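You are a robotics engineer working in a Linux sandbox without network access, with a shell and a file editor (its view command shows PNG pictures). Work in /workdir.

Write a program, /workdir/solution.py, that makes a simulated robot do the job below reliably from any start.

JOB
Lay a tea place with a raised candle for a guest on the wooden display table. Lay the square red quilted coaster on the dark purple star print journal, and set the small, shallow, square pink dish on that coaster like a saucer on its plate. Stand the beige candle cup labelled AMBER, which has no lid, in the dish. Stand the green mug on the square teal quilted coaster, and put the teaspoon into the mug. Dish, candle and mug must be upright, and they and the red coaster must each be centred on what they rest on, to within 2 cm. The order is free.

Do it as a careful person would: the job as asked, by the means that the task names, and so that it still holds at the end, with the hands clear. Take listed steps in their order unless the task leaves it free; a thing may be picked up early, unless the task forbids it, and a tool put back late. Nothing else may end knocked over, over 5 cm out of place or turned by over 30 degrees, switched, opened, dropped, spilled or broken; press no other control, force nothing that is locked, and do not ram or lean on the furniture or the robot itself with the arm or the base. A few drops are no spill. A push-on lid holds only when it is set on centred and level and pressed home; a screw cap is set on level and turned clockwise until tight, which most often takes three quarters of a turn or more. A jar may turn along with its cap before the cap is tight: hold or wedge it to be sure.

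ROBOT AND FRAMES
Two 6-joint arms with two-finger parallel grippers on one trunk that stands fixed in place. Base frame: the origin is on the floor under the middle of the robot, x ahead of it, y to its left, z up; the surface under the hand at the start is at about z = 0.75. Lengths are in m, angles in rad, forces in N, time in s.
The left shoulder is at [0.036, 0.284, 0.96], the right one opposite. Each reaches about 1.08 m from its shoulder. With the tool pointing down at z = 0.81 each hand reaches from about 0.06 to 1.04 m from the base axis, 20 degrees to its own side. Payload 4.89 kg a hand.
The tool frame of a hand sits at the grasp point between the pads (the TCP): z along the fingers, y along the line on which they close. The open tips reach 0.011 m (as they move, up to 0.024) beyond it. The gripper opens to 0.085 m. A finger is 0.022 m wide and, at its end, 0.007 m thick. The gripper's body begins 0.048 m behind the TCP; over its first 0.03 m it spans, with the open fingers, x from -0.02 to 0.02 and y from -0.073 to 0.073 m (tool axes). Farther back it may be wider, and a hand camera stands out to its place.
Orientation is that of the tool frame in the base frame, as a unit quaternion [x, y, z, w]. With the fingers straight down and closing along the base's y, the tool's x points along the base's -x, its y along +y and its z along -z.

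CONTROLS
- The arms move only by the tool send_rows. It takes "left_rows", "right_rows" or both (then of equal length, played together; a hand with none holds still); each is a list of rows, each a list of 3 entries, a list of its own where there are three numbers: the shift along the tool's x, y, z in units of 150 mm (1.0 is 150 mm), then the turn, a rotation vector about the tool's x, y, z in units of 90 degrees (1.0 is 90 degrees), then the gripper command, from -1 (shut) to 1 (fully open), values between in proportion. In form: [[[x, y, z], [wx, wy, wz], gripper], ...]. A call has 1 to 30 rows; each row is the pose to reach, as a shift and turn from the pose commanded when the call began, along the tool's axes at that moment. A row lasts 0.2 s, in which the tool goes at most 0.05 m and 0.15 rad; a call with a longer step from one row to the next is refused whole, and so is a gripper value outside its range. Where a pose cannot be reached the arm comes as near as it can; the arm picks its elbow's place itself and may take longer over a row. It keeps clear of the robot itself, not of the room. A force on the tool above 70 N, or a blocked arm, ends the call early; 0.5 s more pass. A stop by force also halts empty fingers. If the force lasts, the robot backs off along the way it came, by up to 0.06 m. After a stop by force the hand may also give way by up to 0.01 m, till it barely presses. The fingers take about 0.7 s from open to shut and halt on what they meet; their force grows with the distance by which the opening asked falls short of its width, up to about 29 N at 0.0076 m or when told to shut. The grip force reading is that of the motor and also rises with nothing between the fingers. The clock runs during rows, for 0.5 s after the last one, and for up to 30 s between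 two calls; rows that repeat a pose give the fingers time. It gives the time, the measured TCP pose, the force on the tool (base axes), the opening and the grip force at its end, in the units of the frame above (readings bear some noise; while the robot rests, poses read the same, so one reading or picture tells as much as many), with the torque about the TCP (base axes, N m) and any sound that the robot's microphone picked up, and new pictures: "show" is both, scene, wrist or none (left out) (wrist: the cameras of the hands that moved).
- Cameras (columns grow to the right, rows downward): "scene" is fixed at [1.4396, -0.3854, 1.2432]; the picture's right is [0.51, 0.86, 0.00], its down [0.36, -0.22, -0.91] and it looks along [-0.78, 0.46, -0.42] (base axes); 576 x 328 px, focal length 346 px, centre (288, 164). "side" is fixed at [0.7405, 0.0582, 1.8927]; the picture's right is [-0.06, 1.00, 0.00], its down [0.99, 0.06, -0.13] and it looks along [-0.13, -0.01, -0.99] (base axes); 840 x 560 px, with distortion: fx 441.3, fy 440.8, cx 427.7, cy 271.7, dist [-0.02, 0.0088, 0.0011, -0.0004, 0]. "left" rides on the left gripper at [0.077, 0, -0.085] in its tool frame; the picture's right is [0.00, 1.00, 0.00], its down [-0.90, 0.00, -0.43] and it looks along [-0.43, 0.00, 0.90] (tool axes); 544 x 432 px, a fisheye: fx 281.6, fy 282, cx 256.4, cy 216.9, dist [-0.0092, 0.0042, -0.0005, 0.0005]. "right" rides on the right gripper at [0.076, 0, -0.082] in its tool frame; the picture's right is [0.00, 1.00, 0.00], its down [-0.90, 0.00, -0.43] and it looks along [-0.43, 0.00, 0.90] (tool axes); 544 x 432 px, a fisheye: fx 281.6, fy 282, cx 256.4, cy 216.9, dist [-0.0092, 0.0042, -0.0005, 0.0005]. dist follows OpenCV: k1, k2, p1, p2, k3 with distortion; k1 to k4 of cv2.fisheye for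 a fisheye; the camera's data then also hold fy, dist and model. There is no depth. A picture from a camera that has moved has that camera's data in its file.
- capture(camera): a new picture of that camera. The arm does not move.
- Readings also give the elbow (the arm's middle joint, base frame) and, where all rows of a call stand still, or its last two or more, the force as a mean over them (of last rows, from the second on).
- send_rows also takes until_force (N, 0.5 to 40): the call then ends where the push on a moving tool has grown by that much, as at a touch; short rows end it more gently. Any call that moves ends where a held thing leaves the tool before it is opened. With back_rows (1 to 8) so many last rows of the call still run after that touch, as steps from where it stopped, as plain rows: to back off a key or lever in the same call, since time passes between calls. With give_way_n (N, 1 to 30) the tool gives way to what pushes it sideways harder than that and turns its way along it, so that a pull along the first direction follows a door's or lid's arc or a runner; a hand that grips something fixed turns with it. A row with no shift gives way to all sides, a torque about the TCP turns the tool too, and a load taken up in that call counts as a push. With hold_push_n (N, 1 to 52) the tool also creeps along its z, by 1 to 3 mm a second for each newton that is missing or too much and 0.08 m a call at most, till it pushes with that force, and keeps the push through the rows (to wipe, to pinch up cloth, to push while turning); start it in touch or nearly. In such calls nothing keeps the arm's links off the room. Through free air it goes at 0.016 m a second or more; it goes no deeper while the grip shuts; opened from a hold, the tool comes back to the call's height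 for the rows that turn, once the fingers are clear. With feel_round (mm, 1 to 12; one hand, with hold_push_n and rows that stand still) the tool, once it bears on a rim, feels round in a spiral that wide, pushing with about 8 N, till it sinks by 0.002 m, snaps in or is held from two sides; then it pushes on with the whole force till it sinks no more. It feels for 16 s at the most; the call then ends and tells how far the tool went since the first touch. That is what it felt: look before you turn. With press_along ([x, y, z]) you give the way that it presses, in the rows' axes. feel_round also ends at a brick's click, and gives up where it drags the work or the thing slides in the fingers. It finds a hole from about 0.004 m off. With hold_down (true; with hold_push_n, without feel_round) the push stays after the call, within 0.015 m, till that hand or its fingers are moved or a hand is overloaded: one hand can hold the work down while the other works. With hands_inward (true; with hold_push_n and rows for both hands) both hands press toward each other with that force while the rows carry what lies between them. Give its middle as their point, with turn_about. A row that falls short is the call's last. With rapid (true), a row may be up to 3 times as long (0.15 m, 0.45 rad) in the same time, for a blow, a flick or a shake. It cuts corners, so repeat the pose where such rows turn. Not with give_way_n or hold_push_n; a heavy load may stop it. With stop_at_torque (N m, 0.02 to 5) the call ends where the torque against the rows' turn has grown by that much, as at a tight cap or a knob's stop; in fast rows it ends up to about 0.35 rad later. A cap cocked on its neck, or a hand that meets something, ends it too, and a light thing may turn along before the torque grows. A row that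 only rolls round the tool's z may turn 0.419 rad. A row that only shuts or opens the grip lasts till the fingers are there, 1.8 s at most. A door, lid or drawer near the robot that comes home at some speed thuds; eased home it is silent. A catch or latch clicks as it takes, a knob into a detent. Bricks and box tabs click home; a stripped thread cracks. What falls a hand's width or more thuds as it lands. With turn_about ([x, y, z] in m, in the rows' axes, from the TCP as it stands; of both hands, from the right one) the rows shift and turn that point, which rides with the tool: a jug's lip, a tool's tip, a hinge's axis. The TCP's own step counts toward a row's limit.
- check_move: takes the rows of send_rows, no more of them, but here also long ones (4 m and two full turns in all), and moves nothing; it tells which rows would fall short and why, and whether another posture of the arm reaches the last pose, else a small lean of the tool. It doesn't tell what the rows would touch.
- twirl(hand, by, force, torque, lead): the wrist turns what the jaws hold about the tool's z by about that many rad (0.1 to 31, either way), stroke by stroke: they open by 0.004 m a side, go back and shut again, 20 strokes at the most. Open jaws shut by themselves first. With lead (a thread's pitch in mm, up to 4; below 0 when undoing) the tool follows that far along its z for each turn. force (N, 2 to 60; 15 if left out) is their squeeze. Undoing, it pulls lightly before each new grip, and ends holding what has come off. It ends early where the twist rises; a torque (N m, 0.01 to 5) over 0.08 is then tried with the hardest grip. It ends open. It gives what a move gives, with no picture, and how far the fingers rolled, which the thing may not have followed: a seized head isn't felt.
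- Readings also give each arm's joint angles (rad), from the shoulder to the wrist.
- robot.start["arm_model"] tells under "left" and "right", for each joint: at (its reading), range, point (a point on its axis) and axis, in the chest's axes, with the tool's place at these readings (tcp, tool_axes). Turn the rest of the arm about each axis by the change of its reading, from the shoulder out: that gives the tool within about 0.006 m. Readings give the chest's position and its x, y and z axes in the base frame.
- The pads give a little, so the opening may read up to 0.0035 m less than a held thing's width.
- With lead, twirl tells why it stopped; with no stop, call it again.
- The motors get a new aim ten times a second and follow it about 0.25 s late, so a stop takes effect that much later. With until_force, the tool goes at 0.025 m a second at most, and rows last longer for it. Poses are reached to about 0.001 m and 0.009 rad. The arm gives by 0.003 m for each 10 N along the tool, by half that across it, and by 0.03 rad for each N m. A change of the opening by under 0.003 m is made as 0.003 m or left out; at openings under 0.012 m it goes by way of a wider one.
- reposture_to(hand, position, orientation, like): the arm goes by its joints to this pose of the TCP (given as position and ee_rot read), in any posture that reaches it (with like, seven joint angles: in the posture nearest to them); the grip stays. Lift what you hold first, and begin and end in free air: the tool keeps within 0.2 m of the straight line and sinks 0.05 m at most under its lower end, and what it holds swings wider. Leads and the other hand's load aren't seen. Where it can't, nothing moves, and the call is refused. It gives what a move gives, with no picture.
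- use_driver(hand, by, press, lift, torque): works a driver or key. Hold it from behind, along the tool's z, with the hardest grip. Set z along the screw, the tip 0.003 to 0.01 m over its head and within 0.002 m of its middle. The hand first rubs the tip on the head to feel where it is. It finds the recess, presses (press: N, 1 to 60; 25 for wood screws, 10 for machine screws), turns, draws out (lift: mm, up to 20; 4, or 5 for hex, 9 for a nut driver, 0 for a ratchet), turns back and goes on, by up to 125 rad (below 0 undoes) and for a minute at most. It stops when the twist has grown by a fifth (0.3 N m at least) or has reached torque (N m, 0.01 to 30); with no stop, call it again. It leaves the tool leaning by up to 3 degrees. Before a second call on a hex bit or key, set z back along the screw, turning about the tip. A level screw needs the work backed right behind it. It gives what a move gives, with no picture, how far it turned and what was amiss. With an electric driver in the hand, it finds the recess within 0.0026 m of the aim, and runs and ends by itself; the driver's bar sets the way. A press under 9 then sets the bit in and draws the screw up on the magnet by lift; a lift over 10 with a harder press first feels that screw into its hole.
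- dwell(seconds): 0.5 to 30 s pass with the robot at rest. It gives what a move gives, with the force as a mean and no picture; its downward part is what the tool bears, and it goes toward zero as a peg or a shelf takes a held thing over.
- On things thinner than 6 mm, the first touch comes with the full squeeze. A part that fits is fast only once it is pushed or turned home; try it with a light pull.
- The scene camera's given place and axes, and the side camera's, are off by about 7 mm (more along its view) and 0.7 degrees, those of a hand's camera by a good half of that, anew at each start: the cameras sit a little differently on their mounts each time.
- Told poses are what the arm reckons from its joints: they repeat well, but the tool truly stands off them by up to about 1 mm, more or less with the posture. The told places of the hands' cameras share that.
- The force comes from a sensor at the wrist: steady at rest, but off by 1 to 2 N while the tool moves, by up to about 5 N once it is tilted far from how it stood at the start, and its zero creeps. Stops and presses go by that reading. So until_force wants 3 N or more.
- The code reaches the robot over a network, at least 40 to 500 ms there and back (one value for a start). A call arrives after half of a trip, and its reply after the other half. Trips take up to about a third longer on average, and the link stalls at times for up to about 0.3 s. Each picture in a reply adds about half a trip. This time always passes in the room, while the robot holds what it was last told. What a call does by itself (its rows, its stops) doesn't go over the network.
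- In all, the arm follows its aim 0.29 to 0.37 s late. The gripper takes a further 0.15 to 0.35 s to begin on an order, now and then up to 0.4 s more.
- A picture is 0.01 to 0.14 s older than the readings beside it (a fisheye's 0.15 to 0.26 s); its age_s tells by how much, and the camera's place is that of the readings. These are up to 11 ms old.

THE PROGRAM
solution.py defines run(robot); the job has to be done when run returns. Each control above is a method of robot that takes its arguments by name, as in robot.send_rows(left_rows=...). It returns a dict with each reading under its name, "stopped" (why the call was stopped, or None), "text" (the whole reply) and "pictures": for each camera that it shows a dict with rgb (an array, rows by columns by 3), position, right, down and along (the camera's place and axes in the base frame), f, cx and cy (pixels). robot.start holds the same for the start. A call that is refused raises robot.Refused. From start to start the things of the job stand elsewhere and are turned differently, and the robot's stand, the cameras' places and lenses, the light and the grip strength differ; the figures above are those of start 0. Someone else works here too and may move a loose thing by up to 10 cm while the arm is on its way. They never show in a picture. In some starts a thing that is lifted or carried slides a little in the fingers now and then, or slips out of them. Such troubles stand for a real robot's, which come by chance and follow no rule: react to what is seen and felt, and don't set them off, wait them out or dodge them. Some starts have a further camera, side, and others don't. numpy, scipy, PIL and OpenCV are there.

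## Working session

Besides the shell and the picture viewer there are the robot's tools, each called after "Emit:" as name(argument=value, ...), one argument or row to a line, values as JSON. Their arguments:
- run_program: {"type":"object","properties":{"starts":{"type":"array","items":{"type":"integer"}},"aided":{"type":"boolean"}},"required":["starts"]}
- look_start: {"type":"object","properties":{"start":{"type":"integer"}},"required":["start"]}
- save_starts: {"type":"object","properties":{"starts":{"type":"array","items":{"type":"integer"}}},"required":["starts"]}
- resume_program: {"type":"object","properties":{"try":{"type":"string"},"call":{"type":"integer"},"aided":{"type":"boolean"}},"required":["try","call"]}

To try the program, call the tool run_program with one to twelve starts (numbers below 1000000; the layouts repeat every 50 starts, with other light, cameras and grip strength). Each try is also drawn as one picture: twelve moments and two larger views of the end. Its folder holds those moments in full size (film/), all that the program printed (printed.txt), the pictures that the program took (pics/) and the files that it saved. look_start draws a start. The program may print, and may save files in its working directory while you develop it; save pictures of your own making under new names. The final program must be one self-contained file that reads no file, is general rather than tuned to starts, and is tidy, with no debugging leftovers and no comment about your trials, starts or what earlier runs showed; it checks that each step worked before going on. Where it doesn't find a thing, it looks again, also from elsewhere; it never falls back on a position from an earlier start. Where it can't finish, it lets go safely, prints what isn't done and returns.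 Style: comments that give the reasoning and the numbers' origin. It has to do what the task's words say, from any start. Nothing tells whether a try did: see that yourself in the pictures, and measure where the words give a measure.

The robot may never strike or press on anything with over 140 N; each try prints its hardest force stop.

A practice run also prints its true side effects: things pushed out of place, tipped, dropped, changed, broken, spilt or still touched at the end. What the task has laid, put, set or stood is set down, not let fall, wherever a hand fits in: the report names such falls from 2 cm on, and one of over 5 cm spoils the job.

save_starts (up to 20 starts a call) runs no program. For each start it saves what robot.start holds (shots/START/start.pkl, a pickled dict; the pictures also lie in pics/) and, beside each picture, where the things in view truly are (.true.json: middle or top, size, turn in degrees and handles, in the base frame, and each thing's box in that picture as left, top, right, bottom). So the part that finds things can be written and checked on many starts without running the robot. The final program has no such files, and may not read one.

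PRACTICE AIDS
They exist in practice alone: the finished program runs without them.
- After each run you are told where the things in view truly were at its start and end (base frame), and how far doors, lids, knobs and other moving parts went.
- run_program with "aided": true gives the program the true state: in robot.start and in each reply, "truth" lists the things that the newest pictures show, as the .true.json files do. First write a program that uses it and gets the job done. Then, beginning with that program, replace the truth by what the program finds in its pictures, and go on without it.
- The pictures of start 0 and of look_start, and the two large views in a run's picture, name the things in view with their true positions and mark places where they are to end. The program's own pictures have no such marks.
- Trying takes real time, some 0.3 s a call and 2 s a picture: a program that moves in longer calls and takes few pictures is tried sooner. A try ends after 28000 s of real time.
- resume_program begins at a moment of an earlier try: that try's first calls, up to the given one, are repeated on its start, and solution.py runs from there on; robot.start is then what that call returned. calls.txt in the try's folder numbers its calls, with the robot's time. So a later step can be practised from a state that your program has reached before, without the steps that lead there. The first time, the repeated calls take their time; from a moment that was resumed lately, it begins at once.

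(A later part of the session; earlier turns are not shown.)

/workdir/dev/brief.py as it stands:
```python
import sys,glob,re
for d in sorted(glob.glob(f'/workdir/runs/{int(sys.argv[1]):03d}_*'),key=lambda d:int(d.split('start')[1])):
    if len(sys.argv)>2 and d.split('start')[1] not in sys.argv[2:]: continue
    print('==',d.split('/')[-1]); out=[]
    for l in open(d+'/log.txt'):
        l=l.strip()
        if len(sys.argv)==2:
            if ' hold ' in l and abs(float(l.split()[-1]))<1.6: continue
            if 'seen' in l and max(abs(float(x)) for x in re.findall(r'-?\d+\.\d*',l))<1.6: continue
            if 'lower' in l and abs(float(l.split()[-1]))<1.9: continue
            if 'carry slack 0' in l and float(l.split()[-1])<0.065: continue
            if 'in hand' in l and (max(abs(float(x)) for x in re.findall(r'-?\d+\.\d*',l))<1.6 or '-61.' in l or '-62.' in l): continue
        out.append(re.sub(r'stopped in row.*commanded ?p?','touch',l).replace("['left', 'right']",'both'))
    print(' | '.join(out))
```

Emit:
run_program(
  starts=[27,0,12,36,21,3],
  aided=true,
)

```text
start 27: the program ran to its end; ended at 495 s after 179 calls; force stops 0; side effects: quilted blossom print coaster was let fall 3 cm into its place; picture: runs/010_start27/film.png
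truly, at the start (base frame, m): quilted blossom print coaster middle [0.439, 0.211, 0.752], turned -14.0 degrees; cloth-bound star print journal middle [0.693, 0.175, 0.758], turned -176.0 degrees; pin dish middle [0.997, -0.018, 0.761], turned -150.0 degrees; scented candle middle [1.073, 0.113, 0.794], turned 40.0 degrees; mug middle [0.82, -0.038, 0.797], turned -90.0 degrees; quilted tiger print coaster middle [0.43, 0.021, 0.752], turned -88.0 degrees; teaspoon middle [0.437, -0.231, 0.757], turned -143.0 degrees; ticket roll middle [0.7, -0.1, 0.778], turned -90.0 degrees; thank-you card middle [0.69, -0.25, 0.75], turned -88.0 degrees; thank-you card middle [0.69, -0.36, 0.75], turned -92.0 degrees; security tag pin middle [0.815, -0.342, 0.765], turned -90.0 degrees; folded orange grove print pyjama shorts middle [0.516, 0.449, 0.802], turned -92.0 degrees; security tag middle [0.815, -0.35, 0.76], turned -90.0 degrees; folded orange grove print pyjama shorts middle [0.511, 0.446, 0.781], turned -90.0 degrees; ticket printer print key middle [0.966, -0.218, 0.842], slid to -0.0 (shut 0.0, open 0.002); embossing press lever middle [0.956, -0.41, 1.013], turned to -0.0 degrees (shut 0.0, open 58.0)
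truly, at the end (base frame, m): quilted blossom print coaster middle [0.547, 0.18, 0.761], turned -28.0 degrees; cloth-bound star print journal middle [0.693, 0.175, 0.758], turned -176.0 degrees; pin dish middle [0.998, -0.02, 0.761], turned -150.0 degrees; scented candle middle [1.073, 0.113, 0.794], turned 40.0 degrees; mug middle [0.423, 0.013, 0.802], turned -133.0 degrees; quilted tiger print coaster middle [0.43, 0.021, 0.752], turned -88.0 degrees; teaspoon middle [0.435, 0.041, 0.822], turned -90.0 degrees; folded orange grove print pyjama shorts middle [0.516, 0.449, 0.802], turned -92.0 degrees; folded orange grove print pyjama shorts middle [0.511, 0.446, 0.781], turned -90.0 degrees; folded orange grove print pyjama shorts middle [0.506, 0.449, 0.76], turned -92.0 degrees
truly, parts that move: ticket printer print key slides from 0 (shut) to 2 (open) mm: -0 at the start, -0 to -0 on the way, -0 at the end; embossing press lever turns from 0 (shut) to 58 (open) degrees: -0 at the start, -0 to -0 on the way, -0 at the end; ticket printer lid turns from 0 (shut) to 105 (open) degrees: -0 at the start, -0 to -0 on the way, -0 at the end; ticket printer power dial turns from 0 (shut) to 90 (open) degrees: 0 at the start, 0 to 0 on the way, 0 at the end
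red TROUBLE the left hand fell short of its goal
red TROUBLE the left hand fell short of its goal
red TROUBLE the fingers did not come down on it
dish TROUBLE it did not come to rest where it should
dish TROUBLE it did not come to rest where it should
dish TROUBLE it did not come to rest where it should
candle TROUBLE the left hand has no clear way
candle TROUBLE the left hand has no clear way
candle TROUBLE the left hand has no clear way

start 0: the program ran to its end; ended at 396 s after 174 calls; force stops 0; side effects: quilted blossom print coaster was let fall 2 cm into its place; picture: runs/010_start0/film.png
truly, at the start (base frame, m): quilted blossom print coaster middle [0.502, 0.221, 0.752], turned 6.0 degrees; cloth-bound star print journal middle [0.692, 0.174, 0.758], turned 2.0 degrees; pin dish middle [1.032, -0.053, 0.761], turned -14.0 degrees; scented candle middle [1.055, 0.152, 0.794], turned 128.0 degrees; mug middle [0.602, -0.038, 0.797], turned -90.0 degrees; quilted tiger print coaster middle [0.428, -0.022, 0.752], turned -3.0 degrees; teaspoon middle [0.536, -0.203, 0.757], turned -86.0 degrees; ticket roll middle [0.7, -0.1, 0.778], turned -90.0 degrees; thank-you card middle [0.69, -0.25, 0.75], turned -88.0 degrees; thank-you card middle [0.69, -0.36, 0.75], turned -92.0 degrees; folded orange grove print pyjama shorts middle [0.516, 0.449, 0.802], turned -92.0 degrees; security tag pin middle [0.815, -0.342, 0.765], turned -90.0 degrees
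truly, at the end (base frame, m): quilted blossom print coaster middle [0.577, 0.174, 0.763], turned -26.0 degrees; cloth-bound star print journal middle [0.692, 0.174, 0.758], turned 2.0 degrees; pin dish middle [1.033, -0.053, 0.761], turned -14.0 degrees; scented candle middle [1.055, 0.152, 0.794], turned 128.0 degrees; mug middle [0.428, -0.032, 0.802], turned -93.0 degrees; quilted tiger print coaster middle [0.428, -0.022, 0.752], turned -3.0 degrees; teaspoon middle [0.422, 0.0, 0.822], turned -63.0 degrees; folded orange grove print pyjama shorts middle [0.516, 0.449, 0.802], turned -92.0 degrees; folded orange grove print pyjama shorts middle [0.511, 0.446, 0.781], turned -90.0 degrees; folded orange grove print pyjama shorts middle [0.506, 0.449, 0.76], turned -92.0 degrees
truly, parts that move: ticket printer print key slides from 0 (shut) to 2 (open) mm: -0 at the start, -0 to -0 on the way, -0 at the end; ticket printer lid turns from 0 (shut) to 105 (open) degrees: -0 at the start, -0 to -0 on the way, -0 at the end; ticket printer power dial turns from 0 (shut) to 90 (open) degrees: 0 at the start, 0 to 0 on the way, 0 at the end; embossing press ram slides from 0 (shut) to 27 (open) mm: -0 at the start, -0 to -0 on the way, -0 at the end; embossing press lever turns from 0 (shut) to 58 (open) degrees: -0 at the start, -0 to -0 on the way, -0 at the end
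red TROUBLE the left hand fell short of its goal
red TROUBLE the fingers did not come down on it
red TROUBLE the fingers did not come down on it
dish TROUBLE it did not come to rest where it should
dish TROUBLE it did not come to rest where it should
dish TROUBLE stopped in row 7 (right hand): the held thing left the tool
candle TROUBLE the left hand has no clear way
candle TROUBLE the left hand has no clear way
candle TROUBLE the left hand has no clear way

start 12: the program ran to its end; ended at 322 s after 119 calls; force stops 0; side effects: none; picture: runs/010_start12/film.png
truly, at the start (base frame, m): quilted blossom print coaster middle [0.431, 0.159, 0.752], turned -65.0 degrees; cloth-bound star print journal middle [0.67, 0.19, 0.758], turned -90.0 degrees; pin dish middle [0.857, -0.051, 0.761], turned 9.0 degrees; scented candle middle [1.064, 0.143, 0.794], turned 174.0 degrees; mug middle [0.758, 0.014, 0.797], turned -90.0 degrees; quilted tiger print coaster middle [0.495, -0.055, 0.752], turned 50.0 degrees; teaspoon middle [0.431, -0.32, 0.757], turned 6.0 degrees; ticket roll middle [0.7, -0.1, 0.778], turned -90.0 degrees; thank-you card middle [0.69, -0.25, 0.75], turned -88.0 degrees; folded orange grove print pyjama shorts middle [0.516, 0.449, 0.802], turned -92.0 degrees; folded orange grove print pyjama shorts middle [0.511, 0.446, 0.781], turned -90.0 degrees; thank-you card middle [0.69, -0.36, 0.75], turned -92.0 degrees; folded orange grove print pyjama shorts middle [0.506, 0.449, 0.76], turned -92.0 degrees; quilted tiger print clutch middle [0.841, 0.511, 1.034], turned -93.0 degrees
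truly, at the end (base frame, m): quilted blossom print coaster middle [0.67, 0.19, 0.768], turned -91.0 degrees; cloth-bound star print journal middle [0.67, 0.19, 0.758], turned -90.0 degrees; pin dish middle [0.671, 0.189, 0.782], turned -1.0 degrees; scented candle middle [1.064, 0.143, 0.794], turned 174.0 degrees; mug middle [0.488, -0.064, 0.802], turned -130.0 degrees; quilted tiger print coaster middle [0.495, -0.055, 0.752], turned 50.0 degrees; teaspoon middle [0.495, -0.036, 0.822], turned -73.0 degrees; folded orange grove print pyjama shorts middle [0.516, 0.449, 0.802], turned -92.0 degrees; folded orange grove print pyjama shorts middle [0.511, 0.446, 0.781], turned -90.0 degrees; folded orange grove print pyjama shorts middle [0.506, 0.449, 0.76], turned -92.0 degrees
truly, parts that move: ticket printer print key slides from 0 (shut) to 2 (open) mm: -0 at the start, -0 to -0 on the way, -0 at the end; ticket printer lid turns from 0 (shut) to 105 (open) degrees: -0 at the start, -0 to -0 on the way, -0 at the end; ticket printer power dial turns from 0 (shut) to 90 (open) degrees: 0 at the start, 0 to 0 on the way, 0 at the end
candle TROUBLE the left hand has no clear way
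candle TROUBLE the left hand has no clear way
candle TROUBLE the left hand has no clear way

start 36: the program ran to its end; ended at 402 s after 175 calls; force stops 0; side effects: none; picture: runs/010_start36/film.png
truly, at the start (base frame, m): quilted blossom print coaster middle [0.339, 0.297, 0.752], turned -66.0 degrees; cloth-bound star print journal middle [0.575, 0.271, 0.758], turned -160.0 degrees; pin dish middle [0.975, 0.054, 0.761], turned -80.0 degrees; scented candle middle [0.855, 0.233, 0.794], turned 2.0 degrees; mug middle [0.5, -0.027, 0.797], turned -90.0 degrees; quilted tiger print coaster middle [0.37, 0.1, 0.752], turned -90.0 degrees; teaspoon middle [0.403, -0.287, 0.757], turned 26.0 degrees; quilted tiger print clutch middle [0.741, 0.611, 1.034], turned -93.0 degrees; ticket roll middle [0.6, 0.0, 0.778], turned -90.0 degrees; embossing press lever middle [0.856, -0.31, 1.013], turned to -0.0 degrees (shut 0.0, open 58.0); thank-you card middle [0.59, -0.15, 0.75], turned -88.0 degrees; thank-you card middle [0.59, -0.26, 0.75], turned -92.0 degrees; quilted tiger print tote bag middle [0.826, 0.618, 1.053], turned -93.0 degrees; folded orange grove print pyjama shorts middle [0.416, 0.549, 0.802], turned -92.0 degrees; security tag pin middle [0.715, -0.242, 0.765], turned -90.0 degrees; security tag middle [0.715, -0.25, 0.76], turned -90.0 degrees
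truly, at the end (base frame, m): quilted blossom print coaster middle [0.565, 0.183, 0.768], turned -70.0 degrees; cloth-bound star print journal middle [0.565, 0.183, 0.758], turned -161.0 degrees; pin dish middle [0.564, 0.182, 0.782], turned -160.0 degrees; scented candle middle [0.563, 0.182, 0.819], turned 20.0 degrees; mug middle [0.374, 0.09, 0.802], turned -75.0 degrees; quilted tiger print coaster middle [0.37, 0.1, 0.752], turned -90.0 degrees; teaspoon middle [0.359, 0.097, 0.822], turned 44.0 degrees; folded orange grove print pyjama shorts middle [0.416, 0.549, 0.802], turned -92.0 degrees; folded orange grove print pyjama shorts middle [0.411, 0.546, 0.781], turned -90.0 degrees; folded orange grove print pyjama shorts middle [0.406, 0.549, 0.76], turned -92.0 degrees; quilted tiger print clutch middle [0.741, 0.611, 1.034], turned -93.0 degrees; gift tag middle [0.56, -0.41, 0.75], turned -90.0 degrees; wrapped lemon print soap bar middle [0.58, -0.54, 0.765], turned -86.0 degrees
truly, parts that move: embossing press lever turns from 0 (shut) to 58 (open) degrees: -0 at the start, -0 to -0 on the way, -0 at the end; ticket printer print key slides from 0 (shut) to 2 (open) mm: -0 at the start, -0 to -0 on the way, -0 at the end; ticket printer lid turns from 0 (shut) to 105 (open) degrees: -0 at the start, -0 to -0 on the way, -0 at the end; ticket printer power dial turns from 0 (shut) to 90 (open) degrees: 0 at the start, 0 to 0 on the way, 0 at the end; embossing press ram slides from 0 (shut) to 27 (open) mm: -0 at the start, -0 to -0 on the way, -0 at the end
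red TROUBLE the left hand fell short of its goal
spoon TROUBLE it is not in the fingers

start 21: the program ran to its end; ended at 319 s after 127 calls; force stops 0; side effects: none; picture: runs/010_start21/film.png
truly, at the start (base frame, m): quilted blossom print coaster middle [0.492, 0.159, 0.752], turned 93.0 degrees; cloth-bound star print journal middle [0.673, 0.152, 0.758], turned -91.0 degrees; pin dish middle [0.729, 0.023, 0.761], turned -77.0 degrees; scented candle middle [0.835, 0.148, 0.794], turned -38.0 degrees; mug middle [0.623, 0.012, 0.797], turned -90.0 degrees; quilted tiger print coaster middle [0.464, -0.093, 0.752], turned 85.0 degrees; teaspoon middle [0.534, -0.296, 0.757], turned 74.0 degrees; thank-you card middle [0.69, -0.25, 0.75], turned -88.0 degrees; embossing press lever middle [0.956, -0.41, 1.013], turned to -0.0 degrees (shut 0.0, open 58.0); thank-you card middle [0.69, -0.36, 0.75], turned -92.0 degrees; folded orange grove print pyjama shorts middle [0.516, 0.449, 0.802], turned -92.0 degrees; folded orange grove print pyjama shorts middle [0.511, 0.446, 0.781], turned -90.0 degrees; security tag pin middle [0.815, -0.342, 0.765], turned -90.0 degrees; ticket roll middle [0.7, -0.1, 0.778], turned -90.0 degrees; security tag middle [0.815, -0.35, 0.76], turned -90.0 degrees; folded orange grove print pyjama shorts middle [0.506, 0.449, 0.76], turned -92.0 degrees
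truly, at the end (base frame, m): quilted blossom print coaster middle [0.673, 0.152, 0.768], turned 165.0 degrees; cloth-bound star print journal middle [0.673, 0.152, 0.758], turned -91.0 degrees; pin dish middle [0.673, 0.152, 0.782], turned -105.0 degrees; scented candle middle [0.673, 0.152, 0.819], turned -60.0 degrees; mug middle [0.461, -0.104, 0.802], turned -110.0 degrees; quilted tiger print coaster middle [0.464, -0.093, 0.752], turned 85.0 degrees; teaspoon middle [0.482, -0.091, 0.822], turned 157.0 degrees; folded orange grove print pyjama shorts middle [0.516, 0.449, 0.802], turned -92.0 degrees; folded orange grove print pyjama shorts middle [0.511, 0.446, 0.781], turned -90.0 degrees; folded orange grove print pyjama shorts middle [0.506, 0.449, 0.76], turned -92.0 degrees
truly, parts that move: embossing press lever turns from 0 (shut) to 58 (open) degrees: -0 at the start, -0 to -0 on the way, -0 at the end; ticket printer print key slides from 0 (shut) to 2 (open) mm: -0 at the start, -0 to -0 on the way, -0 at the end; ticket printer lid turns from 0 (shut) to 105 (open) degrees: -0 at the start, -0 to -0 on the way, -0 at the end; ticket printer power dial turns from 0 (shut) to 90 (open) degrees: 0 at the start, 0 to 0 on the way, 0 at the end

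start 3: the program ran to its end; ended at 392 s after 151 calls; force stops 0; side effects: pot panel tipped; pot panel on the floor; mug broken; pot panel was pushed out of place; foil journal was pushed out of place; mug was dropped, not set down; picture: runs/010_start3/film.png
truly, at the start (base frame, m): quilted blossom print coaster middle [0.461, 0.165, 0.752], turned 5.0 degrees; cloth-bound star print journal middle [0.666, 0.2, 0.758], turned -107.0 degrees; pin dish middle [0.918, -0.022, 0.761], turned 156.0 degrees; scented candle middle [1.01, 0.106, 0.794], turned 44.0 degrees; mug middle [0.704, 0.002, 0.797], turned -90.0 degrees; quilted tiger print coaster middle [0.47, 0.0, 0.752], turned -90.0 degrees; teaspoon middle [0.605, -0.259, 0.757], turned -83.0 degrees; folded orange grove print pyjama shorts middle [0.516, 0.449, 0.802], turned -92.0 degrees; folded orange grove print pyjama shorts middle [0.511, 0.446, 0.781], turned -90.0 degrees; folded orange grove print pyjama shorts middle [0.506, 0.449, 0.76], turned -92.0 degrees; quilted tiger print clutch middle [0.841, 0.511, 1.034], turned -93.0 degrees
truly, at the end (base frame, m): quilted blossom print coaster middle [0.364, 0.106, 0.752], turned 21.0 degrees; cloth-bound star print journal middle [0.511, 0.237, 0.758], turned -101.0 degrees; pin dish middle [0.365, 0.105, 0.766], turned -159.0 degrees; scented candle middle [1.01, 0.106, 0.794], turned 44.0 degrees; mug middle [5.512, -502.017, -60.011], turned -177.0 degrees; quilted tiger print coaster middle [0.314, 0.025, 0.002], turned -82.0 degrees; teaspoon middle [0.605, -0.259, 0.757], turned -83.0 degrees; folded orange grove print pyjama shorts middle [0.516, 0.45, 0.802], turned -92.0 degrees; folded orange grove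 print pyjama shorts middle [0.511, 0.447, 0.781], turned -89.0 degrees; folded orange grove print pyjama shorts middle [0.506, 0.45, 0.76], turned -92.0 degrees
truly, parts that move: ticket printer print key slides from 0 (shut) to 2 (open) mm: -0 at the start, -0 to -0 on the way, -0 at the end; ticket printer lid turns from 0 (shut) to 105 (open) degrees: -0 at the start, -0 to -0 on the way, -0 at the end; ticket printer power dial turns from 0 (shut) to 90 (open) degrees: 0 at the start, 0 to 0 on the way, 0 at the end
red TROUBLE the left hand fell short of its goal
red TROUBLE the fingers did not come down on it
red TROUBLE the fingers did not come down on it
mug TROUBLE it did not come to rest where it should
mug TROUBLE there is no room to handle it
mug TROUBLE there is no room to handle it
dish TROUBLE it did not come to rest where it should
dish TROUBLE it has been moved
candle TROUBLE the left hand has no clear way
candle TROUBLE the left hand has no clear way
candle TROUBLE the left hand has no clear way
spoon TROUBLE there is no room to handle it
spoon TROUBLE there is no room to handle it
spoon TROUBLE there is no room to handle it
```

```bash
cd /workdir/dev; python3 brief.py 10 3 | cut -c1-2500; python3 brief.py 10 0 27 36| cut -c1-1100
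```

```text
== 010_start3
76 slide [0.    0.015] 17 | 100   seen red off [0. 0. 0.] tilt 0 | 105 lower touch -0.6 | 112   seen red off [ 0. -2.  0.] tilt 0 | 112 PLAN red both g14 t 0  w60 | 128   seen red off [0. 0. 0.] tilt 0 | 135 lower touch 0.7 | 140 hold red -1.1 | 140 carry slack 0 height 0.035 | 144 hold red -0.9 | 153 trouble None | 158   seen red off [-72.3 -54.1 -31.6] tilt 6 | 158 red TROUBLE the left hand fell short of its goal None | 158 slide [ 0.    -0.075] 11 | 174   seen red off [0. 0. 0.] tilt 6 | 178 lower touch 9.3 | 178 red TROUBLE the fingers did not come down on it touchose now lies on the row's line, as far along as the tool got | 178 slide [ 0.    -0.075] 11 | 183   seen red off [0. 0. 0.] tilt 6 | 188 lower touch 9.5 | 188 red TROUBLE the fingers did not come down on it touchose now lies on the row's line, as far along as the tool got | 188 PLAN mug ['left'] g29 t 0  w78 | 196   seen mug off [0. 0. 0.] tilt 0 | 203 lower None 0.2 | 205 hold mug -0.5 | 205 carry slack 0 height 0.022 | 208 hold mug -0.5 | 212 hold mug 1.7 | 212   in hand off [  5.9   0.2 -34.4] tilt 11 | 212 SUPPORT MOVED [-0.089  0.008  0.   ] | 212 carry slack 0 height 0.022 | 214 hold mug 1.7 | 217 hold mug 1.7 | 217   in hand off [  5.3  -1.2 -35.4] tilt 12 | 217 SUPPORT MOVED [-0.084  0.018  0.   ] | 217 carry slack 0 height 0.023 | 220 hold mug 1.7 | 222 hold mug 2.0 | 222   in hand off [  6.1  -4.1 -29.9] tilt 9 | 222 SUPPORT MOVED [ 0.017 -0.001 -0.75 ] | 222 trouble None | 222 hold mug 2.0 | 222 carry slack 0 height 0.022 | 225 hold mug 2.0 | 231 hold mug 0.7 | 234 lower touch 15.7 | 234 hold mug 0.1 | 234 mug TROUBLE it did not come to rest where it should touchose now lies on the row's line, as far along as the tool got | 234 mug TROUBLE there is no room to handle it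 touchose now lies on the row's line, as far along as the tool got | 234 mug TROUBLE there is no room to handle it touchose now lies on the row's line, as far along as the tool got | 234 PLAN dish ['right'] g24 t15  w80 | 255   seen red off [-4.  3. -5.] tilt 8 | 255   seen dish off [0. 0. 0.] tilt 0 | 255   seen mug off [-343.8  430.5  248.2] tilt 4 | 261 lower None -0.2 | 264 hold dish 0.0 | 264 carry slack 0 height 0.03 | 266 hold dish 0.0 | 272 hold dish 0.3 | 272   in hand off [  1.2   2.  -15.8] tilt 0 | 272 SUPPORT MOVED [-0.123  0.005  0.   ] | 272 carry slack 0 height 0.03 | 275 hold dish 0.3 | 278 hold dish 0.3 | 278   in hand off [ -0.2   4.  -20.1] tilt 8 | 278 SUPPORT MOVED [-0.094 -0.02   0.   ] | 278 ca
== 010_start0
65 slide [ 0.    -0.015] 18 | 85   seen red off [0. 0. 0.] tilt 0 | 89 lower touch -0.5 | 96   seen red off [0. 6. 0.] tilt 0 | 96 PLAN red both g11 t 0  w60 | 113   seen red off [0. 0. 0.] tilt 0 | 118 lower touch -0.0 | 123 hold red -0.4 | 123 carry slack 0 height 0.054 | 125 hold red -0.3 | 135 trouble None | 139   seen red off [-131.6   29.4  -56.7] tilt 6 | 139 red TROUBLE the left hand fell short of its goal None | 139 slide [0.    0.015] 7 | 152   seen red off [0. 0. 0.] tilt 6 | 155 lower touch 11.2 | 155 red TROUBLE the fingers did not come down on it touchose now lies on the row's line, as far along as the tool got | 155 slide [0.    0.015] 7 | 159   seen red off [0. 0. 0.] tilt 6 | 162 lower touch 11.1 | 162 red TROUBLE the fingers did not come down on it touchose now lies on the row's line, as far along as the tool got | 162 PLAN mug ['right'] g29 t 0  w78 | 175   seen mug off [0. 0. 0.] tilt 0 | 182 lower None 0.0 | 184 hold mug -0.3 | 184 carry slack 0 height 0.022 | 186 hold mug -0.3 | 189 hold mug -0.3 | 189   in hand off [-0.1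  0.9 -0.4] tilt 0 | 193 lower touch0.0 |
== 010_start27
82 PLAN red both g24 t 0  w60 | 114   seen red off [0. 0. 0.] tilt 0 | 121 lower touch 0.4 | 127 hold red -0.4 | 127 carry slack 0 height 0.054 | 130 hold red -0.8 | 139 trouble None | 144   seen red off [-240.3   37.9  -54.6] tilt 0 | 144 red TROUBLE the left hand fell short of its goal None | 144 PLAN red both g24 t 0  w60 | 168   seen red off [0. 0. 0.] tilt 0 | 175 lower touch -0.3 | 181 hold red -0.5 | 181 carry slack 0 height 0.062 | 184 hold red -0.4 | 194 trouble None | 198   seen red off [-156.9   15.1  -53.5] tilt 5 | 198 red TROUBLE the left hand fell short of its goal None | 198 slide [ 0.   -0.03] 20 | 214   seen red off [0. 0. 0.] tilt 5 | 218 lower touch 9.9 | 218 red TROUBLE the fingers did not come down on it touchose now lies on the row's line, as far along as the tool got | 218 PLAN mug ['right'] g28 t 0  w78 | 231   seen mug off [0. 0. 0.] tilt 0 | 239 lower None -0.6 | 242 hold mug 0.3 | 242 carry slack 0 height 0.022 | 244 hold mug 0.3 | 250 hold mug 0.3 | 250   in hand off [ 0.7  0.  -0.3] tilt 0 | 255 lower touch0.6 | 255 hold mug 0.3 | 260   seen mug off [ 0.
== 010_start36
69 slide [ 0.04  -0.015] 18 | 89   seen red off [0. 0. 0.] tilt 0 | 93 lower touch -0.5 | 100   seen red off [-1.  0.  0.] tilt 0 | 100 PLAN red both g17 t 0  w60 | 116   seen red off [0. 0. 0.] tilt 0 | 121 lower touch -0.1 | 126 hold red 0.3 | 126 carry slack 0 height 0.035 | 129 hold red 0.2 | 138 trouble None | 142   seen red off [-193.7    2.6  -36.4] tilt 0 | 142   seen journal off [-10. -88.   0.] tilt 0 | 142 red TROUBLE the left hand fell short of its goal None | 142 slide [0.    0.045] 20 | 154   seen red off [0. 0. 0.] tilt 0 | 158 lower touch -0.3 | 166   seen red off [  1. -20.   0.] tilt 0 | 166 PLAN red both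 g 5 t 0  w60 | 182   seen red off [0. 0. 0.] tilt 0 | 187 lower touch 0.3 | 192 hold red 0.1 | 192 carry slack 0 height 0.035 | 195 hold red 0.4 | 202 hold red 0.5 | 202   in hand off [ 0.5  0.2 -1. ] tilt 0 | 209   seen red off [-0.1 -0.5 -0.4] tilt 0 | 209 PLAN mug ['right'] g24 t30f w78 | 218   seen mug off [0. 0. 0.] tilt 0 | 225 lower None 0.6 | 228 hold mug 0.4 | 228 carry slack 0 height 0.022 | 230 hold mug 0.4 | 234 hold mug 0.4 | 234   in hand off [0.3 0.5
```

View /workdir/runs/010_start3/film.png

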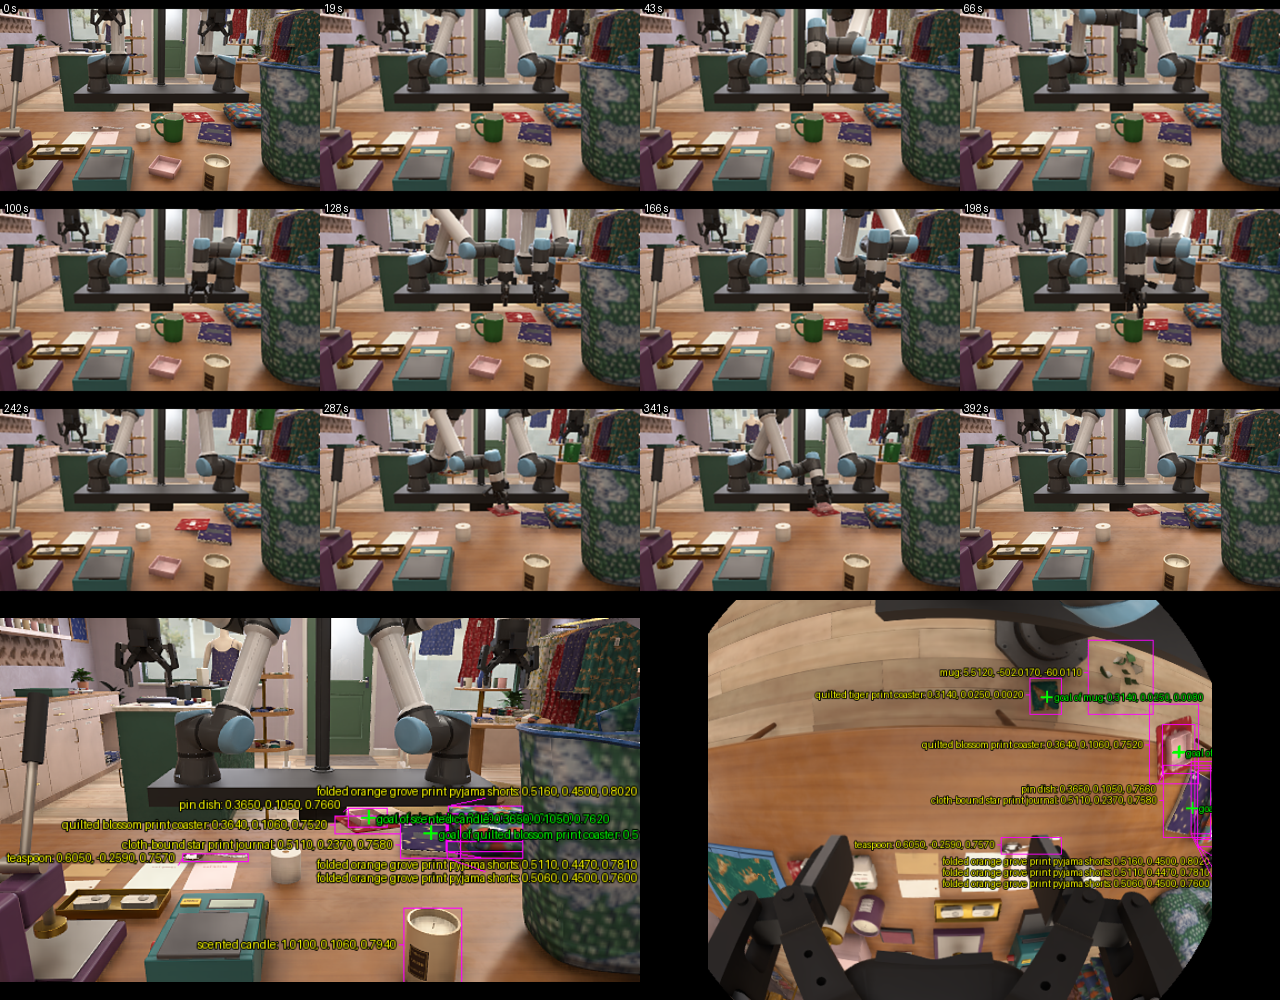

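```bash
cd /workdir/runs; for s in 27 0 36 12 21 3; do echo "== $s"; grep -E "PLAN|in hand|TROUBLE|trouble|carry|hold (spoon|dish)" 010_start$s/log.txt | grep -v "no clear way\|no room" | cut -c1-75 | sed "s/\['left', 'right'\]/both/; s/  */ /g" | tr '\n' '|' | cut -c1-1900; echo; done
```

```text
== 27
82 PLAN red both g24 t 0 w60|127 carry slack 0 height 0.054|139 trouble None|144 red TROUBLE the left hand fell short of its goal None|144 PLAN red both g24 t 0 w60|181 carry slack 0 height 0.062|194 trouble None|198 red TROUBLE the left hand fell short of its goal None|218 red TROUBLE the fingers did not come down on it stopped in row 2 (left |218 PLAN mug ['right'] g28 t 0 w78|242 carry slack 0 height 0.022|250 in hand off [ 0.7 0. -0.3] tilt 0|260 PLAN dish ['right'] g29 t30f w 4|281 hold dish -1.3|281 carry slack 0 height 0.03|283 hold dish -1.3|290 hold dish -1.3|290 in hand off [ 0.7 -0.1 -0.4] tilt 0|295 hold dish -1.3|295 trouble stopped in row 9 (right hand): the force on the tool changed by|295 hold dish -1.3|295 carry slack 0 height 0.03|298 hold dish -1.3|304 hold dish -1.3|309 hold dish -1.3|314 dish TROUBLE it did not come to rest where it should None|314 PLAN dish ['right'] g29 t30f w 4|327 hold dish -1.3|327 carry slack 0 height 0.03|329 hold dish -1.3|336 hold dish -1.3|336 in hand off [ 0.8 -0.6 -0.5] tilt 0|341 hold dish -0.8|341 trouble stopped in row 9 (right hand): the force on the tool changed by|341 hold dish -0.8|341 carry slack 0 height 0.03|343 hold dish -1.3|350 hold dish -1.3|354 hold dish -1.3|359 dish TROUBLE it did not come to rest where it should None|359 PLAN dish ['right'] g29 t30f w 4|372 hold dish -1.3|372 carry slack 0 height 0.03|374 hold dish -1.3|381 hold dish -1.3|381 in hand off [ 0.9 -0.2 0.1] tilt 0|386 hold dish -0.8|386 trouble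 stopped in row 10 (right hand): the force on the tool changed b|386 hold dish -0.8|386 carry slack 0 height 0.03|388 hold dish -1.3|395 hold dish -1.3|400 hold dish -1.3|404 dish TROUBLE it did not come to rest where it should None|404 PLAN candle ['left'] g 1 t61 w68|414 PLAN candle ['left'] g 1 t61 w68|416 PLAN candle ['left'] g 1 t61 w68|418 PLAN spoon ['right'] g32 t 0 w 8|437 hold spoon 0.9|43

== 0
96 PLAN red both g11 t 0 w60|123 carry slack 0 height 0.054|135 trouble None|139 red TROUBLE the left hand fell short of its goal None|155 red TROUBLE the fingers did not come down on it stopped in row 3 (left |162 red TROUBLE the fingers did not come down on it stopped in row 3 (left |162 PLAN mug ['right'] g29 t 0 w78|184 carry slack 0 height 0.022|189 in hand off [-0.1 0.9 -0.4] tilt 0|197 PLAN dish ['right'] g 3 t50f w80|216 hold dish 0.1|216 carry slack 0 height 0.062|220 hold dish 0.1|228 hold dish 0.1|228 in hand off [ 0.5 -0.2 -1. ] tilt 1|232 hold dish 0.1|232 trouble stopped in row 8 (right hand): the force on the tool changed by|232 hold dish 0.1|232 carry slack 0 height 0.062|233 hold dish 0.1|241 hold dish 0.1|251 hold dish 0.1|254 dish TROUBLE it did not come to rest where it should None|254 PLAN dish ['right'] g 3 t50f w80|265 hold dish 0.1|265 carry slack 0 height 0.062|269 hold dish 0.1|277 hold dish 0.1|277 in hand off [ 0.5 0.6 -7.3] tilt 1|280 hold dish 0.1|280 trouble stopped in row 5 (right hand): the force on the tool changed by|280 hold dish 0.1|280 carry slack 0 height 0.062|281 hold dish 0.1|289 hold dish 0.1|298 hold dish 0.1|302 dish TROUBLE it did not come to rest where it should None|302 PLAN dish ['right'] g 3 t50f w80|312 hold dish 0.1|312 carry slack 0 height 0.062|314 trouble stopped in row 7 (right hand): the held thing left the tool;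 th|314 hold dish -12.5|318 dish TROUBLE stopped in row 7 (right hand): the held thing left the too|318 PLAN candle ['left'] g 9 t61 w68|327 PLAN candle ['left'] g 9 t61 w68|329 PLAN candle ['left'] g 9 t61 w68|331 PLAN spoon ['right'] g31 t 0 w 8|346 hold spoon 0.8|346 carry slack 0 height 0.179|348 hold spoon 0.8|354 hold spoon 0.4|354 in hand off [ 4.4 -7.1 -60.9] tilt 63|368 hold spoon 0.4|

== 36
100 PLAN red both g17 t 0 w60|126 carry slack 0 height 0.035|138 trouble None|142 red TROUBLE the left hand fell short of its goal None|166 PLAN red both g 5 t 0 w60|192 carry slack 0 height 0.035|202 in hand off [ 0.5 0.2 -1. ] tilt 0|209 PLAN mug ['right'] g24 t30f w78|228 carry slack 0 height 0.022|234 in hand off [0.3 0.5 0. ] tilt 0|242 PLAN dish ['left'] g13 t15 w 4|263 hold dish -1.2|263 carry slack 0 height 0.07|266 hold dish -1.2|274 hold dish -1.2|274 in hand off [-0.5 -1.1 -0.1] tilt 0|279 hold dish -1.2|283 PLAN candle ['left'] g32 t30 w68|300 carry slack 0 height 0.07|309 in hand off [-0.2 0.3 -0.1] tilt 0|320 PLAN spoon ['left'] g25 t 0 w 8|335 hold spoon -8.0|335 trouble None|335 hold spoon -8.0|339 spoon TROUBLE it is not in the fingers None|339 PLAN spoon ['left'] g25 t 0 w 8|356 hold spoon 0.8|356 carry slack 0 height 0.179|358 hold spoon 0.8|365 hold spoon 0.8|365 in hand off [ 6.7 5.8 -60.9] tilt 63|379 hold spoon 0.8|

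== 12
82 PLAN red both g24 t 0 w30|124 carry slack 0 height 0.054|136 in hand off [-0.5 -0.1 -1.3] tilt 0|146 PLAN mug ['left'] g29 t 0 w78|176 carry slack 0 height 0.022|184 in hand off [-0.2 -0.2 0.1] tilt 0|194 PLAN dish ['right'] g12 t 0 w 4|217 hold dish -1.2|217 carry slack 0 height 0.054|220 hold dish -1.2|226 hold dish -1.2|226 in hand off [-0.2 -0.4 -1. ] tilt 0|231 hold dish -1.2|236 PLAN candle ['left'] g 3 t61f w68|245 PLAN candle ['left'] g 3 t61f w68|248 PLAN candle ['left'] g 3 t61 w68|250 PLAN spoon ['right'] g32 t 0 w 8|267 hold spoon 0.8|267 carry slack 0 height 0.179|269 hold spoon 0.8|278 hold spoon 0.8|278 in hand off [ 3. -8.9 -61.4] tilt 63|294 hold spoon 0.8|

== 21
77 PLAN red both g24 t 0 w30|118 carry slack 0 height 0.06|129 in hand off [ 1. 2. -0.9] tilt 1|139 PLAN mug ['left'] g29 t 0 w78|164 carry slack 0 height 0.022|170 in hand off [-0.1 -0. -0.7] tilt 0|179 PLAN dish ['left'] g10 t 0 w80|194 hold dish 0.1|194 carry slack 0 height 0.054|197 hold dish 0.1|201 hold dish 0.1|201 in hand off [-0.2 -0. -0.6] tilt 0|207 hold dish 0.1|211 PLAN candle ['left'] g33 t 0 w68|226 carry slack 0 height 0.062|233 in hand off [-0.1 0.2 -0. ] tilt 0|244 PLAN spoon ['right'] g31 t 0 w 8|264 hold spoon 0.8|264 carry slack 0 height 0.179|267 hold spoon 0.8|275 hold spoon 0.8|275 in hand off [ -8. 3.7 -61.8] tilt 63|290 hold spoon 0.8|

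== 3
112 PLAN red both g14 t 0 w60|140 carry slack 0 height 0.035|153 trouble None|158 red TROUBLE the left hand fell short of its goal None|178 red TROUBLE the fingers did not come down on it stopped in row 2 (left |188 red TROUBLE the fingers did not come down on it stopped in row 3 (left |188 PLAN mug ['left'] g29 t 0 w78|205 carry slack 0 height 0.022|212 in hand off [ 5.9 0.2 -34.4] tilt 11|212 carry slack 0 height 0.022|217 in hand off [ 5.3 -1.2 -35.4] tilt 12|217 carry slack 0 height 0.023|222 in hand off [ 6.1 -4.1 -29.9] tilt 9|222 trouble None|222 carry slack 0 height 0.022|234 mug TROUBLE it did not come to rest where it should stopped in row 3 (l|234 PLAN dish ['right'] g24 t15 w80|264 hold dish 0.0|264 carry slack 0 height 0.03|266 hold dish 0.0|272 hold dish 0.3|272 in hand off [ 1.2 2. -15.8] tilt 0|272 carry slack 0 height 0.03|275 hold dish 0.3|278 hold dish 0.3|278 in hand off [ -0.2 4. -20.1] tilt 8|278 carry slack 0 height 0.022|280 hold dish 0.3|283 hold dish 0.3|283 in hand off [ -1.1 2.3 -15.2] tilt 1|287 hold dish 0.3|287 trouble stopped in row 3 (right hand): the force on the tool changed by|287 hold dish 0.3|287 carry slack 0 height 0.022|289 hold dish 0.3|297 hold dish 0.3|300 hold dish 0.3|300 dish TROUBLE it did not come to rest where it should stopped in row 2 (|300 PLAN dish ['right'] g27 t15f w80|309 dish TROUBLE it has been moved None|309 PLAN dish ['right'] g35 t30f w80|330 hold dish 0.0|330 carry slack 0 height 0.022|332 hold dish 0.0|341 hold dish 0.0|341 in hand off [ 0.6 -0.7 -5.9] tilt 0|346 hold dish 0.0|350 PLAN candle ['left'] g 1 t48 w68|361 PLAN candle ['left'] g 1 t48f w68|363 PLAN candle ['left'] g 1 t48 w68|
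```

```bash
cd /workdir; ls -la . src dev runs | head -100; wc -l src/*.py dev/*.py
```

```text
.:
total 40
drwxr-xr-x  9 agent agent 4096 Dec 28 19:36 .
drwxr-xr-x 22 root  root  4096 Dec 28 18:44 ..
drwxr-xr-x  3 agent agent 4096 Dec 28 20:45 dev
drwxr-xr-x  2 agent agent 4096 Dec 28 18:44 pics
drwxr-xr-x 20 agent agent 4096 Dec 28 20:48 runs
drwxr-xr-x 42 agent agent 4096 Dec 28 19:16 shots
-rw-r--r--  1 agent agent   67 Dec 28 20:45 solution.py
drwxr-xr-x  3 agent agent 4096 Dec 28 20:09 src
drwxr-xr-x  3 agent agent 4096 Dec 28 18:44 start0
drwxr-xr-x  2 agent agent 4096 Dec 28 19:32 view

dev:
total 2496
drwxr-xr-x 3 agent agent    4096 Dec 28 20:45 .
drwxr-xr-x 9 agent agent    4096 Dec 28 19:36 ..
drwxr-xr-x 2 agent agent    4096 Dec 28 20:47 __pycache__
-rw-r--r-- 1 agent agent    2691 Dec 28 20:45 aided.py
-rw-r--r-- 1 agent agent     921 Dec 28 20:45 brief.py
-rw-r--r-- 1 agent agent     131 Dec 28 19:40 build.py
-rw-r--r-- 1 agent agent 2416800 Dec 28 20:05 canon.npy
-rw-r--r-- 1 agent agent     188 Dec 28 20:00 closeups.py
-rw-r--r-- 1 agent agent    3195 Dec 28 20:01 common.py
-rw-r--r-- 1 agent agent    1716 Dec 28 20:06 diag.py
-rw-r--r-- 1 agent agent    1053 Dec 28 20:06 f1.txt
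-rw-r--r-- 1 agent agent     936 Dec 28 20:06 f2.txt
-rw-r--r-- 1 agent agent    1568 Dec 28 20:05 feas.py
-rw-r--r-- 1 agent agent    1522 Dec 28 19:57 mapview.py
-rw-r--r-- 1 agent agent     394 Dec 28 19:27 mont.py
-rw-r--r-- 1 agent agent     972 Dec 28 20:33 resume_red.py
-rw-r--r-- 1 agent agent     759 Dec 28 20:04 slices.py
-rw-r--r-- 1 agent agent   61577 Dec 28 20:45 sol.py
-rw-r--r-- 1 agent agent    2456 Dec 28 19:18 xlib.py

runs:
total 80
drwxr-xr-x 20 agent agent 4096 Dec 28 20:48 .
drwxr-xr-x  9 agent agent 4096 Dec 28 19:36 ..
drwxr-xr-x  4 agent agent 4096 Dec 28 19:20 003_start3
drwxr-xr-x  4 agent agent 4096 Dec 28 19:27 004_start14
drwxr-xr-x  4 agent agent 4096 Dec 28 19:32 005_start8
drwxr-xr-x  4 agent agent 4096 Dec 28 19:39 006_start0
drwxr-xr-x  4 agent agent 4096 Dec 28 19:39 006_start19
drwxr-xr-x  4 agent agent 4096 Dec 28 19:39 006_start27
drwxr-xr-x  4 agent agent 4096 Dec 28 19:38 006_start8
drwxr-xr-x  4 agent agent 4096 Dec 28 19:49 007_start27
drwxr-xr-x  4 agent agent 4096 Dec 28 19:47 007_start34
drwxr-xr-x  4 agent agent 4096 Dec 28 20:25 008_start1
drwxr-xr-x  4 agent agent 4096 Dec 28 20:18 008_start3
drwxr-xr-x  3 agent agent 4096 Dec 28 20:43 009_start3
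drwxr-xr-x  4 agent agent 4096 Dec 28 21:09 010_start0
drwxr-xr-x  4 agent agent 4096 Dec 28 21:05 010_start12
drwxr-xr-x  4 agent agent 4096 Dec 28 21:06 010_start21
drwxr-xr-x  4 agent agent 4096 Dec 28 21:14 010_start27
drwxr-xr-x  4 agent agent 4096 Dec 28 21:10 010_start3
drwxr-xr-x  4 agent agent 4096 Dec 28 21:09 010_start36

src:
total 84
drwxr-xr-x 3 agent agent  4096 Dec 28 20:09 .
drwxr-xr-x 9 agent agent  4096 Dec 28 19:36 ..
drwxr-xr-x 2 agent agent  4096 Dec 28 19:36 __pycache__
-rw-r--r-- 1 agent agent  9560 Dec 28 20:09 a_geom.py
-rw-r--r-- 1 agent agent 11480 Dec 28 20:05 b_view.py
-rw-r--r-- 1 agent agent  2514 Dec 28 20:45 c_things.py
-rw-r--r-- 1 agent agent  7588 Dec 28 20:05 d_world.py
-rw-r--r-- 1 agent agent  8201 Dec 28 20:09 e_rig.py
-rw-r--r-- 1 agent agent 11073 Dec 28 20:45 f_plan.py
-rw-r--r-- 1 agent agent 11161 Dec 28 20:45 g_job.py
   210 src/a_geom.py
   222 src/b_view.py
    49 src/c_things.py
   127 src/d_world.py
   152 src/e_rig.py
   183 src/f_plan.py
   223 src/g_job.py
    54 dev/aided.py
    14 dev/brief.py
     3 dev/build.py
     5 dev/closeups.py
    62 dev/common.py
    23 dev/diag.py
    28 dev/feas.py
    29 dev/mapview.py
     5 dev/mont.py
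    18 dev/resume_red.py
    11 dev/slices.py
  1166 dev/sol.py
    54 dev/xlib.py
  2638 total
```

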